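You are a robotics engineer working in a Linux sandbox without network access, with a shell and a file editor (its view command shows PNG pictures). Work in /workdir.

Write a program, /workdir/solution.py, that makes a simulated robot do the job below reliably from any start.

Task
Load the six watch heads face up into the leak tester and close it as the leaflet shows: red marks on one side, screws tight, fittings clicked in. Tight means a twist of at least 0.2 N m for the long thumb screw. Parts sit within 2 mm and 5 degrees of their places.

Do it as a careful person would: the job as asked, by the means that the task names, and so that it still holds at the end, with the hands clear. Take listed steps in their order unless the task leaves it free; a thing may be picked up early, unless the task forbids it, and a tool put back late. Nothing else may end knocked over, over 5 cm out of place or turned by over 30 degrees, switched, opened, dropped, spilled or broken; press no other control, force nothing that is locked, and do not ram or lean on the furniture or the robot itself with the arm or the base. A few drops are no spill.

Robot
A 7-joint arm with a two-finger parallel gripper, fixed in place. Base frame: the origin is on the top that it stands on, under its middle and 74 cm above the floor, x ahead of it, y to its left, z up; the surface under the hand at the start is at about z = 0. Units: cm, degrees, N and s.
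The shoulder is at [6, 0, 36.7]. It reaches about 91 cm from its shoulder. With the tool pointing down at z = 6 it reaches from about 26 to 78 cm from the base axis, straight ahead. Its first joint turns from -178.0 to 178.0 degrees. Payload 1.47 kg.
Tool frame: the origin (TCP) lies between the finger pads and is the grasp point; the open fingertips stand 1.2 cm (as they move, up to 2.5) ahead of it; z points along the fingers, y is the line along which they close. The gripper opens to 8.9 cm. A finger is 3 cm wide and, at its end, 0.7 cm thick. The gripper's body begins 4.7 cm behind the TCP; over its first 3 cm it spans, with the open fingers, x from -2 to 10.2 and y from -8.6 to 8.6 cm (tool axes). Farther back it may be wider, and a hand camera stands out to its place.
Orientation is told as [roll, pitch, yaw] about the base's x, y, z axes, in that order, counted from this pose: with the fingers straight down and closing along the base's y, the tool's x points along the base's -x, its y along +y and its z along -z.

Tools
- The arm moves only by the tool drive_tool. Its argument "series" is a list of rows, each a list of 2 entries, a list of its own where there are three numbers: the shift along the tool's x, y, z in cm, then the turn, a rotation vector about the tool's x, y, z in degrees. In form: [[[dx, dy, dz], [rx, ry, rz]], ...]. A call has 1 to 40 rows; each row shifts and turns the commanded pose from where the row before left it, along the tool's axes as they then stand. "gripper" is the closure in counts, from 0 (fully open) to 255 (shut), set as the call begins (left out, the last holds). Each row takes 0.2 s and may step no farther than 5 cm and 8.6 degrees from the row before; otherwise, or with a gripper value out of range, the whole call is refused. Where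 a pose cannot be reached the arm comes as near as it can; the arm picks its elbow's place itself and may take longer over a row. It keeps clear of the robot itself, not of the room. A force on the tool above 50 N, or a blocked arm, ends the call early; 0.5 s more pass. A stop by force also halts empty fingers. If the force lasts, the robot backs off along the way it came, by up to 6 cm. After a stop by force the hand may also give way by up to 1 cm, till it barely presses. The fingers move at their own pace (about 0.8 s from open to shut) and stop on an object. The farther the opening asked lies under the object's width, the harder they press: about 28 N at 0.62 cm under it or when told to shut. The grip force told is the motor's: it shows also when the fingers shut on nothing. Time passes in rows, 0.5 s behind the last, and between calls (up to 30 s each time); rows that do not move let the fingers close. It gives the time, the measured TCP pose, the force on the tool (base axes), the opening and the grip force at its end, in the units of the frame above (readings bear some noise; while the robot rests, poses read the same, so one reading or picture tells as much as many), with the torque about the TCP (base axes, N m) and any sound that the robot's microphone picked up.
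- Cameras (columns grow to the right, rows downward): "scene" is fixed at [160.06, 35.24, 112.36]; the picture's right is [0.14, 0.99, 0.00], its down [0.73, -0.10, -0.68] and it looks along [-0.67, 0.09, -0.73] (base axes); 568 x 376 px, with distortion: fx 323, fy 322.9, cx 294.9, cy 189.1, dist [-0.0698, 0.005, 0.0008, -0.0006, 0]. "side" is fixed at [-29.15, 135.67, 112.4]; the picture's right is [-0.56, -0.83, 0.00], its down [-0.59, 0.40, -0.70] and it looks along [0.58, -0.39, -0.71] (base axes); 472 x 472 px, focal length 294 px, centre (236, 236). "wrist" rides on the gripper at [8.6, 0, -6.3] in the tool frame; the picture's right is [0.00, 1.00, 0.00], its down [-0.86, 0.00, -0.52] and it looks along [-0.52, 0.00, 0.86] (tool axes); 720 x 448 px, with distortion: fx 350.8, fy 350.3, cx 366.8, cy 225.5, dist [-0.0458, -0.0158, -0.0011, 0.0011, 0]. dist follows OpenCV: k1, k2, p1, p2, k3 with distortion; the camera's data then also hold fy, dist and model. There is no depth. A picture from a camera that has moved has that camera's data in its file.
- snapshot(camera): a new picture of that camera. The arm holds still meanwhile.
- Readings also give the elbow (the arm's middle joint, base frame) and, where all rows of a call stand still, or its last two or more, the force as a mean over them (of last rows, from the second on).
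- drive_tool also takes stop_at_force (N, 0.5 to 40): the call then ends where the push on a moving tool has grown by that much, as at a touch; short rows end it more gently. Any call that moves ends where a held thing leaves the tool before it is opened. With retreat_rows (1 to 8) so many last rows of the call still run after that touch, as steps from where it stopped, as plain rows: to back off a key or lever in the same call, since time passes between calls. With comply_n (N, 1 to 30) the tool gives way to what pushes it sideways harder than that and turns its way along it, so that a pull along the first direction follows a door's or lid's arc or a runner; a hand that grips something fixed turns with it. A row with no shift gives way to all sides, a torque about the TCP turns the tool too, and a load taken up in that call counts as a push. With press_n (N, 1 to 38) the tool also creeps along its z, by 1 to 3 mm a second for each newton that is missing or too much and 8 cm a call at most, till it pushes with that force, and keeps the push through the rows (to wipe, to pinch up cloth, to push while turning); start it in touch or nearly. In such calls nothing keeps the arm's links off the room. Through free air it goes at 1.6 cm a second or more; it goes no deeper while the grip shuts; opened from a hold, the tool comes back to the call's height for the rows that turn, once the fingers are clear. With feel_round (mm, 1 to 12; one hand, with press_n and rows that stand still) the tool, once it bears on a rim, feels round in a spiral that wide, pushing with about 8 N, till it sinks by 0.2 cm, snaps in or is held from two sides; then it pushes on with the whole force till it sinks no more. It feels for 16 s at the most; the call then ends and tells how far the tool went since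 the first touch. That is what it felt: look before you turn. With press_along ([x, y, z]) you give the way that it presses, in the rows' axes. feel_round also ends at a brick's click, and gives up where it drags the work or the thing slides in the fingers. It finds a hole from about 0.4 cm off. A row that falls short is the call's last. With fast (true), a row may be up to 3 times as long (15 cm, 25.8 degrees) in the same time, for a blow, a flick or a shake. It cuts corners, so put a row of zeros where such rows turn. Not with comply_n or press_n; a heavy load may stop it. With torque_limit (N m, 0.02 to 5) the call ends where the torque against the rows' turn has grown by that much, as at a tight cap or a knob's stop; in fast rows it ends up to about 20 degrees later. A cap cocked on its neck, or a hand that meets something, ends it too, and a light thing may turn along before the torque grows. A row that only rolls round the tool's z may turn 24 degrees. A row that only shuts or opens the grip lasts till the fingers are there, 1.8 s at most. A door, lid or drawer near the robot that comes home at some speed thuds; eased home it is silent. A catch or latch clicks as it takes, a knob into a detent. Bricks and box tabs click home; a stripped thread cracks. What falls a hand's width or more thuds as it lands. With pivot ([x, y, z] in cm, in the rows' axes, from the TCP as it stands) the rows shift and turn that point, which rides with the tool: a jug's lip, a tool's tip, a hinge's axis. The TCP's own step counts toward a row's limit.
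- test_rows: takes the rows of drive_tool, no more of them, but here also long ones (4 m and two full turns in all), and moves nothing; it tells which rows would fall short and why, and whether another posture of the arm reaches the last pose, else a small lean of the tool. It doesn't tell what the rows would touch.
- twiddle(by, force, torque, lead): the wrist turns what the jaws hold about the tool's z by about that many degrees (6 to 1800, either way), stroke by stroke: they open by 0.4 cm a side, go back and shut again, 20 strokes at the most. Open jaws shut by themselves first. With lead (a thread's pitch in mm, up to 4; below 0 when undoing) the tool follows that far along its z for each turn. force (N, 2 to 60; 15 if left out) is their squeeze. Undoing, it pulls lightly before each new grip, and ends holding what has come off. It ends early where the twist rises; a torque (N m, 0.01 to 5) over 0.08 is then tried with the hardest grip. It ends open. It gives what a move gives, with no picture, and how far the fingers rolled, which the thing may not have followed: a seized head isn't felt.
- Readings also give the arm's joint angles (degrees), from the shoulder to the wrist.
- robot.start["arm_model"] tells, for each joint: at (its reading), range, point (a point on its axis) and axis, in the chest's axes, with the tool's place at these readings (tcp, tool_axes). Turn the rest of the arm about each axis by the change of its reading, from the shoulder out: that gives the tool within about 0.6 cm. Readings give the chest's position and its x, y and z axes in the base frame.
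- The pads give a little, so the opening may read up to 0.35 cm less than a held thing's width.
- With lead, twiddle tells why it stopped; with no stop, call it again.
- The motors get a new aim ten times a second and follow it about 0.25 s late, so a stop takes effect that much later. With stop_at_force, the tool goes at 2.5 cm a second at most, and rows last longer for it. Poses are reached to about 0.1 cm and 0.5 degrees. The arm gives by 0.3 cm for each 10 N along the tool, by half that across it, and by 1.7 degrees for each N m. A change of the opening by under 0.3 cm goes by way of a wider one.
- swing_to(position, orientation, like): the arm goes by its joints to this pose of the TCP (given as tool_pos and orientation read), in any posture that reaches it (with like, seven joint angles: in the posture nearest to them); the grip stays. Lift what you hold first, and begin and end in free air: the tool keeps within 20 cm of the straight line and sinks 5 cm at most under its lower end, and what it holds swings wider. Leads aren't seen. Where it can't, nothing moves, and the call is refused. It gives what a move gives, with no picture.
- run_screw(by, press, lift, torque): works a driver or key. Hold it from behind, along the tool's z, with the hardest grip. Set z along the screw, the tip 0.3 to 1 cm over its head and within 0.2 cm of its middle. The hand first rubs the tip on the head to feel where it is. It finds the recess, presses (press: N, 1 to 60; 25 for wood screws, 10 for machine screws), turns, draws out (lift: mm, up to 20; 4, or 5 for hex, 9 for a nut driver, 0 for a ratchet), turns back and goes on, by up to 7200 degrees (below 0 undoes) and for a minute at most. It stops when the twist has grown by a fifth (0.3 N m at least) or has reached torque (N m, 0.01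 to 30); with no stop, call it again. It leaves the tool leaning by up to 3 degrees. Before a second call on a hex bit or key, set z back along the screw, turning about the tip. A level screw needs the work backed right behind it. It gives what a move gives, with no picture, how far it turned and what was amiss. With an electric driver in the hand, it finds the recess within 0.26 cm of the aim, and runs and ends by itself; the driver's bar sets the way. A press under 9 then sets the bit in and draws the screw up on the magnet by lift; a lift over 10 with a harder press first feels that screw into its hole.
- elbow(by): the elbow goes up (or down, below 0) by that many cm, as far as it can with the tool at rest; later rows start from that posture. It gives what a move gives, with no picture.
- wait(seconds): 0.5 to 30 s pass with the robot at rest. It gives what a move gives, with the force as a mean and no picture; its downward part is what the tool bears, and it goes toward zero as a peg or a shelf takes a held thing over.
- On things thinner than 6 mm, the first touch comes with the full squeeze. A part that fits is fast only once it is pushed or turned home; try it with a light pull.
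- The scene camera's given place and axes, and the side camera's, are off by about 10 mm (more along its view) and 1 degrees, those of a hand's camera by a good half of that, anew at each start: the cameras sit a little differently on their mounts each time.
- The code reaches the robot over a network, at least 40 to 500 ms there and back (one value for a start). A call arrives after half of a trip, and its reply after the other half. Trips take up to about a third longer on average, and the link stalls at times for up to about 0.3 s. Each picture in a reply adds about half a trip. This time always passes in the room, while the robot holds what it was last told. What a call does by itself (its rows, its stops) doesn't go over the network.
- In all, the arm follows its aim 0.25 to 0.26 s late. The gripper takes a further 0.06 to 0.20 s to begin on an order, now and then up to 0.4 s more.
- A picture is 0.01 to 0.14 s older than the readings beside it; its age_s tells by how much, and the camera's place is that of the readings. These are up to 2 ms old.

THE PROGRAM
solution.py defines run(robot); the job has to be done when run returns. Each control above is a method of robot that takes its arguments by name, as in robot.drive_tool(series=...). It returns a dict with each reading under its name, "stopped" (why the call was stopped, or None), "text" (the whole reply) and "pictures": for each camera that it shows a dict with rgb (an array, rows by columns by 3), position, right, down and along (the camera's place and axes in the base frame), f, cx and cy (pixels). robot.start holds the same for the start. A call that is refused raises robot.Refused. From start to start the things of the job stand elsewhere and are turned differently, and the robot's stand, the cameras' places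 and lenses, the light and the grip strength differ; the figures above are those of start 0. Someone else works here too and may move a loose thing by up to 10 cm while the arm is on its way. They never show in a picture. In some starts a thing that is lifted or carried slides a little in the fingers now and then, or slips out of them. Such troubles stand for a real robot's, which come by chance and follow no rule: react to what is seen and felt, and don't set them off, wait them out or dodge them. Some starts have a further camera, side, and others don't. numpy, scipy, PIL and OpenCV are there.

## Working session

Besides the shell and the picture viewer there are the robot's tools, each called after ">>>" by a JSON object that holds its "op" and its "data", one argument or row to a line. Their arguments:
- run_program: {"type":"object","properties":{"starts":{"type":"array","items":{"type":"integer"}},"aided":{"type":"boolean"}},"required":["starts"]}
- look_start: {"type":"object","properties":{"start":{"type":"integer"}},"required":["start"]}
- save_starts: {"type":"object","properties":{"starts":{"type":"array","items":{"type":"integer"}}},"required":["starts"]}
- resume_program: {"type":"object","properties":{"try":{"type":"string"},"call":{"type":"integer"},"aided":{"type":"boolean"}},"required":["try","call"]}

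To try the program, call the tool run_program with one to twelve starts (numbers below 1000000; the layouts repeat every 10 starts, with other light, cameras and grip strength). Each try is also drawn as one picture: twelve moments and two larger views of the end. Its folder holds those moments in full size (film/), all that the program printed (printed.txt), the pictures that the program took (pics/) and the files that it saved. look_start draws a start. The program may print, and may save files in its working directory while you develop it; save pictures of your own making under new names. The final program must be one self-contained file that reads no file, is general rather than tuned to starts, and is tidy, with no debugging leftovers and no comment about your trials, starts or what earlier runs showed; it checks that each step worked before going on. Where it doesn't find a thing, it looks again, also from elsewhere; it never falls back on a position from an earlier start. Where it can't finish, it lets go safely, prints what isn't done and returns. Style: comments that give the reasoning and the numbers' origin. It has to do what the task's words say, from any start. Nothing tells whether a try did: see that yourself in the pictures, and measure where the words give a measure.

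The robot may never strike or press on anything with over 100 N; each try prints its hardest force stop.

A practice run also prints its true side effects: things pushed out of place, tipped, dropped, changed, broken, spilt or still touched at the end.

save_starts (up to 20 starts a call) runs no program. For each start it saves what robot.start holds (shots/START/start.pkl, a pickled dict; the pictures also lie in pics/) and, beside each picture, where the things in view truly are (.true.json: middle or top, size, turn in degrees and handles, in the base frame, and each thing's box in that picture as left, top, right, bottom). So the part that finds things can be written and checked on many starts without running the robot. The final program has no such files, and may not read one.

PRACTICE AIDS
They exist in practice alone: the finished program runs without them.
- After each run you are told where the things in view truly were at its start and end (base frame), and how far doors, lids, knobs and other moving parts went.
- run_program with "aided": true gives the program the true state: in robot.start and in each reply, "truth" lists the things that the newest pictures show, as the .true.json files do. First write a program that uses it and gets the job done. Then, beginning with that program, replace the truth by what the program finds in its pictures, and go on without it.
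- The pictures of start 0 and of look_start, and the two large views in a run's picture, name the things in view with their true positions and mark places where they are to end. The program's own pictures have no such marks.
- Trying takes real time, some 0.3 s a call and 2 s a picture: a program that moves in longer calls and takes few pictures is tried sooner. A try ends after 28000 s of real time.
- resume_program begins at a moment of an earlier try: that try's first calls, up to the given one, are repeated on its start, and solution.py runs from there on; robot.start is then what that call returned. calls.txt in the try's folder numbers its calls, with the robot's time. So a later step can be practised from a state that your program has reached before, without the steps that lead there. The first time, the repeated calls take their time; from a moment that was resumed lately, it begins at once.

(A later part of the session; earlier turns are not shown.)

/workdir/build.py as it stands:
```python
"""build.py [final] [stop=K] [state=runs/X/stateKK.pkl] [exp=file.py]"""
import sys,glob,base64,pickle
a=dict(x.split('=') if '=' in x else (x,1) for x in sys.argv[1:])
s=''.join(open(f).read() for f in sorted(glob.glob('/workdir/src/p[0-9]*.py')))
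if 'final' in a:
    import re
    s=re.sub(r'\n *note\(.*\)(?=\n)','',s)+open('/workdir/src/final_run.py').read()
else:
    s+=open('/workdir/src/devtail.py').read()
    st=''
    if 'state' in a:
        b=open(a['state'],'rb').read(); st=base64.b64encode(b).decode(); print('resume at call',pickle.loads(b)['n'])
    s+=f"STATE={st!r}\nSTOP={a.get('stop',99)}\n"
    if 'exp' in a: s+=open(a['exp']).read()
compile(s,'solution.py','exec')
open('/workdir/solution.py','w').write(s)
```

```bash
cd /workdir && cat src/p6_job.py src/p7_job.py
```

```text
# ----------------------------------------------------------------------------------------
# Handling parts
# ----------------------------------------------------------------------------------------

# Where to try a part that does not go in: twice on the spot, since the arm alone errs by
# 1 mm, then in rings about as far apart as the holes' play.
TRIES = [np.zeros(3)] * 2 + [on_circle(radius, angle) for radius, step in ((0.13, 90), (0.25, 45))
                             for angle in range(0, 360, step)]
TOUCH = 200                                     # a cost that no grasp reaches without touching


def cheapest(options):
    return min(options, key=lambda option: option[0], default=(np.inf, None))


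class Handler(Bench):
    def crowding(self, tool, part, frame):
        """A cost for having the open hand round a part that is in this frame: infinite out of
        reach, high where it touches, and rising near other things and near the reach's ends."""
        grip = GRIPS[part.kind]
        low, drawn = Posture(tool), Posture(raised(tool, grip.draw + 1))
        if not (low.possible and drawn.possible):
            return np.inf
        free = room(tool, hand_points(grip.width + grip.play),
                    self.solids(part, grip.support(frame)))
        touch = TOUCH * (1 - free.min()) if free.min() < 0.02 else 0
        strain = max(16.5 - drawn.stretch, low.stretch - 62, 0)
        _, _, _, _, pitch, heading = polar(tool)
        return (touch + np.sum(np.clip(1 - free / 1.2, 0, 1) ** 2) + 3 * strain
                + (low.roll / 25) ** 4
                + abs(pitch) / 2 + max(abs(pitch) - 40, 0) ** 2 / 20 + (heading / 90) ** 2)

    def placing(self, part, in_hand, goal):
        """The best (cost, tool pose) that puts the part on the goal, or on a turn of it that
        looks the same, with the fingers closing level and the hand within 60 degrees of plumb."""
        tools = [goal @ upright((0, 0, 0), yaw) @ inverse(in_hand)
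                 for yaw in range(0, 360, part.kind.period or 10)]
        return cheapest((self.crowding(tool, part, goal) + 2000 * tool[2, 1] ** 2, tool)
                        for tool in tools if abs(tool[2, 1]) < 0.15 and tool[2, 2] < -0.5)

    def grasps(self, part):
        """(cost, tool pose) of the best grasps at each pitch. A tumbled part is held across
        its axis, and as far aslant as the camera and the wrist clear the table."""
        grip, frame, options = GRIPS[part.kind], part.frame, []
        for pitch in range(-40, 61, 5) if part.tumbled else range(-20, 41, 5):
            if part.tumbled:
                tools = [grip.tool_across(frame, yaw_of(frame) + yaw, pitch)
                         for yaw in range(0, 360, 10)]
            else:
                tools = [grip.tool(frame, yaw, pitch, side) for yaw in range(0, 360, 10)
                         for side in ((1, -1) if grip.offset else (1,))]
            if part.kind is LID:                # its sockets stand on the boss's -x and +x
                tools = [tool for tool in tools if abs(tool[:3, 1] @ frame[:3, 0]) < 0.5]
            row = []
            for tool in tools:
                askew = abs(tool[:3, 1] @ frame[:3, 2])
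                if askew < 0.26:
                    alike = sum((tool[:3, 1] @ bad[:3, 1]) ** 4 * (tool[:3, 2] @ bad[:3, 2]) ** 20
                                for bad in part.shunned)
                    row.append((self.crowding(tool, part, frame) + 100 * askew ** 2 + 30 * alike,
                                tool))
            options += sorted(row, key=lambda pair: pair[0])[:12 if part.kind.period else 2]
        return [option for option in options if option[0] < np.inf]

    def plan(self, part, goal, grasps):
        """The (cost, grasp) that is best for taking the part and for putting it on the goal."""
        return cheapest((cost + self.placing(part, inverse(grasp) @ part.frame, goal)[0], grasp)
                        for cost, grasp in grasps)

    def hover(self, tool, height):
        """The pose over this one from which to look: high enough for the hand to open wide,
        and leaning as needed to stay in reach."""
        over = raised(tool, height)
        while room(over, hand_points(9), self.solids()).min() < 0.5:
            over = raised(over, 1)
        options = [over @ pose((0, 0, 0), turn((0, extra, 0))) for extra in (0, 5, -5, 10, -10)]
        return next(filter(in_reach, options), over)

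    def reach_for(self, part, grasp):
        """Brings the open fingers round the part, where a last look shows it."""
        arm, grip = self.arm, GRIPS[part.kind]
        in_hand = inverse(grasp) @ part.frame
        self.travel(self.hover(grasp, 6))
        if not self.spot(part, self.look()):
            raise Lost(part, [part.frame[:3, 3]])
        grasp = part.frame @ inverse(in_hand)
        arm.fingers(grip.width + grip.play)
        if arm.move(raised(grasp, 2.5), stop_at_force=6):
            arm.move(grasp, 0.4, stop_at_force=6)
        # Beside a tumbled part a finger may end on a tray's edge, and still reach its middle.
        short = 0.45 if part.tumbled else 0.2
        if arm.miss() > 0.8 or arm.reply["stopped"] and arm.tool[2, 3] > grasp[2, 3] + short:
            part.shunned.append(grasp)
            raise Lost(part, [part.frame[:3, 3]])

    def take(self, part, grasp):
        arm, grip = self.arm, GRIPS[part.kind]
        if grasp is None:
            raise Trouble(f"there is no way to hold the {part.kind.name}")
        side = (inverse(grasp) @ part.frame)[1, 3]
        self.reach_for(part, grasp)
        arm.fingers(0)
        if abs(arm.width - grip.width) > 0.4:
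            part.shunned.append(grasp)
            raise Lost(part, [part.frame[:3, 3]])
        self.held, self.in_hand = part, inverse(arm.tool) @ part.frame
        self.in_hand[1, 3] = side               # the fingers centre it between them
        part.fitted = False
        arm.rise(grip.draw, pace=1.0)
        self.check_held()
        part.shunned.clear()

    def see_in_hand(self):
        """Measures how the held part has slid. The long parts look alike all along the line of
        sight, so only their slide under their weight is fitted, and the screw's tilt where the
        camera looks down its shank."""
        self.check_held()
        kind, view = self.held.kind, self.look()
        frame = view.tool @ self.in_hand
        along, across = view.tool[:3, 0], view.tool[:3, 1]
        lever = frame[:3, 3] - carry(view.tool, (0, 0, fingertip(view.width) - 1))
        freedoms = [slide(UP, 0.3), slide(across, 0.05)]
        if kind not in (SCREW, PUMP):
            freedoms += [slide(np.cross(across, UP), 0.2)]
        if kind in (RACK, LID, TUBE) or kind is SCREW and polar(view.tool)[4] > -15:
            freedoms += [swivel(across, 2, lever)]
        if kind in (RACK, LID, TUBE):
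            freedoms += [swivel(along, 1, lever)] + kind.freedoms[2:]
        outline = kind.body if self.held.tumbled else kind.bare
        fits = [Fit(outline, raised(frame, -drop), [view], freedoms, (5, 3, 2))
                for drop in (0, 0.3, 0.6, 0.9)]
        fit = max(fits, key=lambda fit: fit.match)
        note("held", fit, np.array([np.cross(across, UP), across, UP]) @ (fit.frame[:3, 3] - frame[:3, 3]), turn_vector(view.tool[:3, :3].T @ fit.frame[:3, :3] @ frame[:3, :3].T @ view.tool[:3, :3]))
        if fit.match > 0.45:
            self.in_hand = inverse(view.tool) @ fit.frame
        return view

    def over(self, goal):
        """How high the held part stands over the goal."""
        return self.held_frame()[2, 3] - goal[2, 3]

    def steer(self, frame):
        self.arm.steer(frame @ inverse(self.in_hand))
        self.check_held()

    def sink(self, goal, enough):
        """Lowers the held part until it bears, and tells how high over the goal it stands.
        A stop on a chamfer eases the hand sideways, so it goes on while it gains."""
        height = np.inf
        while True:
            last, height = height, self.over(goal)
            note("sink", self.held_frame()[:3, 3] - goal[:3, 3])
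            if height < enough or last - height < 0.08:
                return height
            self.arm.rise(-height - 0.4, pace=0.1, stop_at_force=4)
            self.check_held()

    def bring(self, goal, entry, holder):
        """Carries the held part to over the goal, sees that the holder is still there, and
        gives the turn of the goal that the part is to take."""
        _, tool = self.placing(self.held, self.in_hand, goal)
        goal = tool @ self.in_hand
        self.travel(raised(tool, entry + 1.5))
        if self.refit(holder, self.see_in_hand()) is None:
            raise Lost(holder, [holder.frame[:3, 3]])
        self.steer(raised(goal, entry + 1.5))   # lined up before it passes its neighbours
        return goal

    def enter(self, goal, entry, tries=TRIES):
        """Gets the held part onto the goal, whose hole or peg begins `entry` cm over it.
        False if it still stands too high at the last try."""
        for count, offset in enumerate(tries):
            if count:
                self.arm.rise(entry + 0.35 - self.over(goal), pace=0.5)
            enough = min(entry / 2 + 0.01 * count, 0.25)
            self.steer(shifted(goal, offset + UP * (entry + 0.35)))
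            if self.sink(goal, enough) < enough:
                return True
            self.see_in_hand()                  # it may only have slid in the fingers
            if self.over(goal) < enough:
                return True
        return False

    def release(self, kind):
        """Opens no wider than the neighbours allow, and draws the fingers up off the part."""
        arm, self.held = self.arm, None
        arm.fingers(GRIPS[kind].width + GRIPS[kind].play)
        arm.rise(2.5, pace=1.0)
        arm.move(self.hover(arm.aim, 4))
        arm.fingers(9)

    def let_go(self, frame, holder, within):
        """Releases the held part, and checks that it stands `within` so many cm of its place on
        the holder. A head may tip its rack by 7 degrees until the other two balance it."""
        part, seat = self.held, inverse(holder.frame) @ frame
        part.frame, part.fitted = frame, True
        self.release(part.kind)
        view = self.look()
        self.spot(holder, view)
        part.frame = holder.frame @ seat
        give = HEIGHT + LEAN if part.kind is HEAD else [slide(UP, 0.1)]
        seen = self.refit(part, view, part.kind.freedoms + give)
        if seen is None or min(apart(seen, frame), apart(seen, part.frame)) > within:
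            raise Lost(part, [frame[:3, 3]])
        return view

    def turn_over(self, part, grasps):
        """Lays a tumbled part down in a clearing, as nearly upright as it rests and the hand
        can turn it, and pointing so that a slanting hand can then right it."""
        grip, goals = GRIPS[part.kind], []
        grasps = [option for option in grasps if option[0] < TOUCH] or grasps
        now = lean_of(part.frame)
        leans = [lean for lean in range(grip.lie, 141, 10) if now - 105 < lean < now - 30]
        for place, bearing, lean in itertools.product(self.clearings, range(0, 360, 30),
                                                      leans or [grip.lie]):
            toward = azimuth(place) + bearing
            goal = leaning(place + UP * grip.rise(lean), toward, lean, grip.waist)
            ends = carry(goal, [UP * 0, UP * grip.waist])
            later = self.crowding(grip.tool_across(goal, toward, 45), part, goal)
            inland = carry(inverse(self.base.frame), place)[1]          # round parts roll
            if gaps(ends * (1, 1, 0), self.stands + self.standing(part)).min() > 3:
                goals.append((2 * lean + min(later, TOUCH) / 2 - inland / 2, goal))
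        cost, grasp, goal = np.inf, None, None
        for least, option in sorted(goals, key=lambda pair: pair[0]):
            if least < cost:
                more, way = self.plan(part, option, grasps)
                if least + more < cost:
                    cost, grasp, goal = least + more, way, option
        note("turn_over", cost, grasp is not None and (polar(grasp), lean_of(goal), goal[:3, 3]))
        self.take(part, grasp)
        _, tool = self.placing(part, self.in_hand, goal)
        self.travel(raised(tool, 2))
        self.arm.move(raised(tool, -0.4), 0.2, stop_at_force=3)
        self.release(part.kind)
        part.frame = self.hunt(part.kind, [goal[:3, 3]], part)

    def put_back(self):
        """Sets the held part down where it was taken from."""
        kind, home = self.held.kind, self.held.frame
        entry = GRIPS[kind].draw - 1
        self.travel(raised(home @ inverse(self.in_hand), entry + 1.5))
        self.see_in_hand()
        self.enter(home, entry)
        self.release(kind)


# ----------------------------------------------------------------------------------------
# The job
# ----------------------------------------------------------------------------------------

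CLOSED = FLOOR + TUBE_HEIGHT - LID_UNDER        # the height of the lid's foot on the tube
SCREW_START, SCREW_SEAT = 2.3, 1.7              # a screw tip's height before and after turning
LEAD = 0.1                                      # an M6 thread's advance in a turn
TIGHT = 0.3                                     # N m: the 0.2 asked for, and half as much again


class Job(Handler):
    def __init__(self, robot):
        super().__init__(robot)
        self.screws = []                        # in the order of CORNERS

    @property
    def lid(self):
        return self.of_kind(LID)[0]

    def next_part(self, kind):
        loose = [part for part in self.of_kind(kind) if not part.fitted]
        return min(loose, key=lambda part: apart(part.frame, self.base.frame))

    def install(self, part, holder, seat, insert):
        """Takes a part and has `insert` put it on its seat, a pose in the holder's frame.
        What slips, or what someone has moved, is looked for, and the step begins anew."""
        for _ in range(9):
            try:
                grasps = self.grasps(part)
                cost, grasp = self.plan(part, holder.frame @ seat, grasps)
                note("plan", part.kind.name, cost, grasp is not None and polar(grasp))
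                if part.tumbled and (cost > TOUCH or part.shunned):
                    self.turn_over(part, grasps)
                    continue
                self.take(part, grasp)
                insert(holder.frame @ seat)
                return part
            except Lost as lost:
                note("LOST", lost.part.kind.name)
                if lost.part is holder:
                    self.put_back()
                    self.follow_tester(holder)
                else:
                    self.release(part.kind)
                    part.frame, part.fitted = self.hunt(part.kind, lost.places, part), False
        raise Trouble(f"the {part.kind.name} keeps getting away")

    def follow_tester(self, holder):
        """Finds the tester again by its base or its lid. All that sits in it went along."""
        frame = self.hunt(holder.kind, [holder.frame[:3, 3]], holder)
        frame = upright((*frame[:2, 3], holder.frame[2, 3]), yaw_of(frame))
        shift = frame @ inverse(holder.frame)
        for part in [self.base] + [part for part in self.parts if part.fitted]:
            part.frame = shift @ part.frame

    def stack(self, part, seat, entry):
        """Sets a part on the base or on what stands there already."""
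        def insert(goal):
            goal = self.bring(goal, entry, self.base)
            # A head that hangs on its pocket's rim mostly drops in once it is let go.
            if part.kind is HEAD:
                self.enter(goal, entry, TRIES[:4])
            elif not self.enter(goal, entry):
                raise Trouble(f"the {part.kind.name} does not go on")
            view = self.let_go(goal, self.base, 0.5 if part.kind is HEAD else 0.3)
            if part.kind is not HEAD:           # what follows goes by its true place
                self.spot(part, view)

        return self.install(part, self.base, seat, insert)

    def in_pocket(self, head, seat, views):
        """Whether a head lies face up and flat; on the pocket's rim it would lean by 4 degrees."""
        goal = self.base.frame @ seat
        fit = self.measure(HEAD, goal, views, head)
        note("pocket", fit, fit.frame[:3, 3] - goal[:3, 3])
        return fit.match > SURE and lean_of(fit.frame) < 3 and apart(fit.frame, goal) < 0.3

    def load_rack(self, level):
        """Puts a rack on its peg, which is 0.7 cm long, and a head in each pocket."""
        rack = self.stack(self.next_part(RACK), pose(UP * level), 0.7)
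        seats = [inverse(self.base.frame) @ rack.frame @ pose(pocket) for pocket in POCKETS]
        heads = [self.stack(self.next_part(HEAD), seat, 0.3) for seat in seats]
        for _ in range(3):
            views = self.views_of(rack.frame[:3, 3], 20)
            amiss = [(head, seat) for head, seat in zip(heads, seats)
                     if not self.in_pocket(head, seat, views)]
            if not amiss:
                return
            for head, seat in amiss:
                head.frame = self.hunt(HEAD, [head.frame[:3, 3]], head)
                self.stack(head, seat, 0.3)
        raise Trouble("a watch head does not lie flat in its pocket")

    def put_tube(self):
        """It is lined up before it passes the upper rack, 4 cm over its seat."""
        self.stack(self.next_part(TUBE), pose(UP * FLOOR), 4.0)

    def put_lid(self):
        """Both frames have the red mark at -x, so the marks come to one side."""
        self.stack(self.lid, pose(UP * CLOSED), LID_UNDER)

    def drop_screw(self, screw, corner):
        """Leads a screw through the lid and lets it go just over its bush: a held screw jerks
        the hand when the thread takes it."""
        loose = SCREW_START + 0.45
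        through = CLOSED + LID_TOP - loose      # from the hole's mouth down to there

        def insert(goal):
            goal = self.bring(goal, through, self.lid)
            if not self.enter(raised(goal, through - 1.2), 1.2):
                raise Trouble("a screw does not go through the lid")
            bush = pose(carry(self.base.frame, (*corner, SCREW_START)), goal[:3, :3])
            self.steer(raised(bush, loose - SCREW_START))
            self.let_go(bush, self.lid, 0.3)

        return self.install(screw, self.lid, pose((*corner, loose - CLOSED)), insert)

    def put_screws(self):
        for corner in CORNERS:
            self.screws.append(self.drop_screw(self.next_part(SCREW), corner))

    def twist(self, screw, degrees):
        """Turns a screw in by so many degrees at most. Tells how far the fingers rolled and at
        what torque they stopped, and measures the screw's new height."""
        arm = self.arm
        # Gripped high, so that the fingertips end clear of the lid.
        grasp = GRIPS[SCREW].tool(upright(screw.frame[:3, 3] + UP * 0.4),
                                  azimuth(screw.frame[:3, 3]) + 180, 0)
        self.reach_for(screw, grasp)
        rolled, stop = 0, ""
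        while rolled < degrees - 6 and not stop:
            arm.call("twiddle", by=min(degrees - rolled, 1800), lead=10 * LEAD, torque=TIGHT)
            rolled += max(arm.reply.get("fingers rolled", 0), 1)
            stop = arm.reply["stopped"] or ""
        arm.rise(3, pace=1.0)
        arm.unwind()
        arm.swing(raised(grasp, 6))
        screw.frame = raised(screw.frame, -LEAD * rolled / 720)     # between still and driven
        self.spot(screw, self.look(), HEIGHT)
        note("TURNED", rolled, stop, screw.frame[2, 3])
        told = [float(number) for number in re.findall(r"([\d.]+) N m", stop)]
        return rolled, TIGHT if "torque asked" in stop else min(told, default=0)

    def drive_screw(self, number, degrees):
        """Turns a screw until it is tight, or by so many degrees if that is less than the six
        turns that it needs. One that spins on its bush without sinking is put in afresh."""
        screw = self.screws[number]
        for enough in (TIGHT, TIGHT, 0.25, 0.22):       # a weak grip may slip short of TIGHT
            before = screw.frame[2, 3]
            rolled, torque = self.twist(screw, degrees)
            height = screw.frame[2, 3]
            if torque >= enough:
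                if height > SCREW_SEAT + 0.3:
                    raise Trouble("a screw jams before it is home")
                return
            if degrees - 6 <= rolled and degrees < 2160 and before - height > 0.25:
                return
            if rolled > 1440 and height > SCREW_START - 0.15:
                self.drop_screw(screw, CORNERS[number])
        raise Trouble("a screw does not come tight")

    def tighten(self):
        """Crosswise, and the first only once the one across from it holds the lid level.
        A screw may ease those before it, so these are tried once more."""
        self.drive_screw(0, 1900)
        for number in (1, 0, 2, 3, 1, 0, 2):
            self.drive_screw(number, 2900)

    def press(self, feel):
        """Pushes the held fitting down with 18 N, which overcomes its catch. The arm gives
        0.03 cm for each newton, so rising by that much takes the push off again."""
        arm = self.arm
        arm.call("drive_tool", series=[STILL] * 10, press_n=18,
                 press_along=(-arm.tool[2, :3]).tolist(), **({"feel_round": 3} if feel else {}))
        arm.rise(0.03 * arm.force[2], pace=0.1)
        arm.aim = arm.tool

    def click_in(self, kind, x, foot, depth):
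        """Presses a fitting into the socket at `x` on the lid, where its foot ends at the height
        `foot`, `depth` under the socket's mouth. It is in when it withstands a light pull."""
        arm = self.arm

        def insert(goal):
            goal = self.bring(goal, depth, self.lid)
            for offset in TRIES[:6]:
                arm.sounds.clear()
                self.steer(shifted(goal, offset + UP * (depth + 0.35)))
                self.sink(goal, 0.3)
                for _ in range(2):
                    if "snap" not in arm.sounds:
                        # Feeling round finds the hole, but drags the tester once it is found.
                        self.press(feel=self.over(goal) > 0.3)
                home = "snap" in arm.sounds or self.over(goal) < 0.15
                note("pressed", self.held_frame()[:3, 3] - goal[:3, 3], arm.sounds)
                arm.rise(depth + 0.8, pace=0.1, stop_at_force=4)
                self.check_held()
                if home and arm.reply["stopped"]:
                    return self.let_go(goal, self.lid, 0.8)
                self.see_in_hand()
            raise Trouble(f"the {kind.name} does not click in")

        self.spot(self.lid, self.look())
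        self.install(self.next_part(kind), self.lid, pose((x, 0, foot)), insert)

    def steps(self):
        """The leaflet's steps. The pump goes into the socket with the black collar and the
        valve into the one with the red collar, beside the red mark."""
        return [("finding the tester", self.find_base),
                ("finding the parts", self.survey),
                ("the lower rack and its three heads", lambda: self.load_rack(FLOOR)),
                ("the upper rack and its three heads", lambda: self.load_rack(FLOOR + RACK_STEP)),
                ("the tube", self.put_tube),
                ("the lid", self.put_lid),
                ("putting in the screws", self.put_screws),
                ("tightening the screws", self.tighten),
                ("the pump", lambda: self.click_in(PUMP, 4, 1.85, 0.75)),
                ("the bleed valve", lambda: self.click_in(VALVE, -4, 1.85, 0.75)),
                ("the gauge", lambda: self.click_in(GAUGE, 0, 2.3, 0.9))]

    def withdraw(self):
        """Leaves nothing in the hand, and the hand clear. A part that cannot be put back is
        lowered until it bears, and let go there."""
        if self.held:
            try:
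                self.put_back()
            except Trouble:
                if self.arm.width > 0.2:
                    self.arm.rise(-self.held_frame()[2, 3], pace=0.3, stop_at_force=4)
                self.release(self.held.kind)
        self.arm.rise(10, rest=1)
```

```bash
cd /workdir && cat src/final_run.py src/devtail.py drop.py ev.sh lg.sh sm.sh
```

```text
def run(robot):
    job = Job(robot)
    steps = job.steps()
    try:
        while steps:
            steps[0][1]()
            steps.pop(0)
    except (Trouble, robot.Refused) as trouble:
        print(f"Stopped: {trouble}.")
    job.withdraw()
    if steps:
        print("Not done: " + "; ".join(name for name, _ in steps) + ".")
    else:
        print("The leak tester is loaded and closed.")


# ---- dev ----
import pickle, base64, traceback, time
np.set_printoptions(suppress=True, precision=2, linewidth=200)
BYNAME = {k.name: k for k in (BASE, RACK, HEAD, TUBE, LID, SCREW, PUMP, VALVE, GAUGE)}
def note(*a):
    def f(x):
        if isinstance(x, Fit): return f'<{x.frame[:3,3]} y{yaw_of(x.frame):.1f} l{lean_of(x.frame):.1f} m{x.match:.2f} n{x.count}>'
        if isinstance(x, float): return f'{x:.2f}'
        return str(x)
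    LOG.append('# ' + ' '.join(map(f, a)))
LOG = []; SEEN = {}
class Proxy:
    def __init__(s, r, n=0): s.r = r; s.start = r.start; s.Refused = r.Refused; s.n = n; s.w = r.start.get('grip_width'); s.last = r.start
    def __getattr__(s, name):
        def call(**k):
            rep = getattr(s.r, name)(**k); s.n += 1
            kk = {a: (len(b) if a == 'series' else b) for a, b in k.items() if a not in ('press_along', 'position', 'orientation', 'like')}
            if name == 'snapshot':
                pickle.dump(dict(pic=rep['pictures'][k['camera']], w=s.w), open(f's{s.n:04d}.pkl', 'wb'))
                LOG.append(f'{s.n} snap')
                tr = rep.get('truth') or []
                for t in (tr['things'] if isinstance(tr, dict) else tr):
                    c = np.r_[t['centre'], (t.get('tilt') or 0) / 10, (t.get('yaw') or 0) * ('screw' in t['name'])]; old = SEEN.setdefault(t['name'], [])
                    if not any(np.linalg.norm(c - o) < 0.15 for o in old) and t.get('tilt') is not None and 'plug' not in t['name']:
                        old.append(c)
                        if s.n > 30 or len(old) > 1 and ('base' in t['name'] or 'board' in t['name']): LOG.append(f"#T {t['name']} {t['centre']} yaw {t.get('yaw')} tilt {t.get('tilt')} z {t.get('foot_top_z')}")
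            elif 'tool_pos' in rep:
                s.w = rep['grip_width']; s.last = rep
                extra = [l for l in rep['text'].split('\n') if not l.startswith(('time', 'tool_pos', 'orientation', 'ft_force', 'wrist_torque', 'grip_width', 'finger_force', 'joint angles', 'elbow', 'chest', 'mean force', 'joints allow'))]
                LOG.append(f"{s.n} {name[:5]} {kk} t{rep['time']:.0f} p{rep['tool_pos']} o{rep['orientation']} F{rep['ft_force']} T{rep['wrist_torque']} w{rep['grip_width']} q{[round(x) for x in rep['joint angles']]} {' | '.join(extra)}".replace("'", '').replace(', ', ',').replace('series: ', 'n').replace('stop_at_force: ', 'sf').replace('gripper: ', 'g').replace('the force on the tool changed by as much as was asked; the commanded pose now lies on the rows line,as far along as the tool got', 'SF').replace('out of reach,approached as far as the arm can', 'OOR'))
            else: LOG.append(f"{s.n} {name} {rep['text']}")
            return rep
        return call
def dump(job, k):
    def plain(v):
        if isinstance(v, Part): return ('PART', id(v), {**v.__dict__, 'kind': v.kind.name})
        if isinstance(v, list): return [plain(x) for x in v]
        return v
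    st = {a: plain(v) for a, v in job.__dict__.items() if a != 'arm'}
    pickle.dump(dict(st=st, aim=job.arm.aim, k=k, n=job.arm.robot.n, last={a: b for a, b in job.arm.robot.last.items() if a not in ('pictures', 'truth')}), open(f'state{k:02d}.pkl', 'wb'))
def restore(job, S):
    seen = {}
    def live(v):
        if isinstance(v, tuple) and v and isinstance(v[0], str) and v[0] == 'PART':
            if v[1] not in seen:
                p = Part.__new__(Part); p.__dict__.update(v[2]); p.kind = BYNAME[v[2]['kind']]; seen[v[1]] = p
            return seen[v[1]]
        if isinstance(v, list): return [live(x) for x in v]
        return v
    for a, v in S['st'].items(): setattr(job, a, live(v))
    if 'unknown' not in S['st']: job.unknown = TRAY
    job.arm.aim = S['aim']
def run(robot):
    S = pickle.loads(base64.b64decode(STATE)) if STATE else None
    if S: robot.start.update({a: b for a, b in S['last'].items() if a not in robot.start})
    job = Job(Proxy(robot, S['n'] if S else 0))
    if S: restore(job, S)
    try:
        steps = job.steps()
        for k in range(S['k'] if S else 0, min(len(steps), STOP)):
            dump(job, k)
            note('=== STEP', k, steps[k][0], 'call', job.arm.robot.n)
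            steps[k][1]()
            if k == 1: note('mount', job.mount[:3, 3], turn_vector(job.mount[:3, :3]), 'base', job.base.frame[:3, 3], yaw_of(job.base.frame), [(p.kind.name[-5:], p.frame[:2, 3].round(1).tolist()) for p in job.parts])
        dump(job, min(len(steps), STOP))
        experiment(job)
        if STOP >= len(steps): job.withdraw(); job.look(); print('ALL DONE', [l for l in LOG if 'LOST' in l or 'SLIP' in l or 'UNTW' in l].__len__())
    except Exception:
        LOG.append(traceback.format_exc()); print(LOG[max(i for i, l in enumerate(LOG) if 'STEP' in l or i == 0)], traceback.format_exc()[-160:])
        try:
            job.look(); job.withdraw(); job.look()
        except Exception: pass
    finally:
        open('log.txt', 'w').write('\n'.join(LOG) + '\n')
def experiment(job): pass
# practice harness: each small part is let fall once on its way; a failed part is skipped
import random, os
PLAN = globals().get('PLAN', (0, 1, 2, 4, 5, 6, 7, 8, 9, 10))
DROPPED = globals().get('DROPPED', (HEAD, SCREW, PUMP, VALVE, GAUGE))
FLIP = globals().get('FLIP', 0)
_follow, _bring, _install, _steps = Arm.follow, Job.bring, Job.install, Job.steps
RNG = random.Random()
def follow(self, poses, rest=0, **o):
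    kind = self.__dict__.pop('doom', None)
    if kind is None or len(poses) < 3: return _follow(self, poses, rest, **o)
    k = RNG.randrange(1, len(poses) - 1)
    _follow(self, poses[:k])
    if kind is HEAD and RNG.random() < FLIP:
        t = polar(self.aim); t[2] = max(t[2] + 4, 11); t[4] = 55 if t[1] > 35 else -40
        _follow(self, arc(self.aim, from_polar(t))); poses = poses[:k] + [self.aim]
    note('DROP', kind.name, self.tool[:3, 3])
    _follow(self, poses[k:k + 3], gripper=int((9 - GRIPS[kind].width - 1) / 0.0357))
    return _follow(self, poses[k + 3:], rest=3, gripper=255)
def bring(self, goal, entry, holder):
    if self.held.kind in DROPPED and not getattr(self.held, 'dropped', False):
        self.held.dropped = True; self.arm.doom = self.held.kind
    return _bring(self, goal, entry, holder)
def install(self, part, holder, seat, insert):
    try:
        _install(self, part, holder, seat, insert); note('OK', part.kind.name)
    except Trouble as t:
        note('FAIL', part.kind.name, t, traceback.format_exc()[-300:].replace('\n', ' '))
        if self.held: self.release(part.kind)
        part.fitted = True; part.frame = pose((100, 100, 0))
    return part
def steps(self):
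    S = _steps(self)
    def guard(k):
        def go():
            if k not in PLAN: return
            try: S[k][1]()
            except Trouble as t: note('FAIL step', k, t)
        return go
    return [(n, guard(k)) for k, (n, _) in enumerate(S)]
def tighten(self):
    for n in (0, 1, 2, 3):
        if self.screws[n].frame[0, 3] < 99 and n < 2: self.drive_screw(n, 2900)
def load_rack(self, level):
    rack = self.stack(self.next_part(RACK), pose(UP * level), 0.7)
    seats = [inverse(self.base.frame) @ rack.frame @ pose(pocket) for pocket in POCKETS]
    for seat in seats: self.stack(self.next_part(HEAD), seat, 0.3)
Arm.follow, Job.bring, Job.install, Job.steps, Job.tighten, Job.load_rack = follow, bring, install, steps, tighten, load_rack
# ev.sh run : events of a drop test
sh /workdir/lg.sh $1 | awk '/^[0-9]+ /{n=$1} /^# (DROP|OK|FAIL|LOST|turn_over|tumbled|plan|closer|hunt|UNTW|===)/{print n, $0} /passed its limit|blocked|drive.*OOR|leant/{print}' | sed -e 's/array(//g' -e 's/  */ /g' -e 's/np.float64//g' | cut -c1-${2:-230}
# lg.sh [run] : compact log
d=$(ls -d /workdir/runs/${1:-}* | tail -1); echo $d
sed -e 's/ T\[[^]]*\]//' -e 's/ q\[[^]]*\]//' -e 's/ t[0-9]* p/ p/' -e 's/the force on the tool changed by as much as was asked; the commanded pose now lies on the rows line,as far along as the tool got/SF/' $d/log.txt
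# summary of a batch
for d in /workdir/runs/$1*; do echo "== $(basename $d) last: $(grep STEP $d/log.txt | tail -1)"; sh /workdir/lg.sh $(basename $d) | grep -E 'SLIP|LOST|UNTW|closer.*ZZ|leant|passed its limit|blocked|drive.*OOR|thud|crack|Trouble|Error' | sed -e 's/array(//g' | cut -c1-190; done
```

```bash
cd /workdir && python3 build.py && tail -3 solution.py
```

```text
def experiment(job): pass
STATE=''
STOP=99
```

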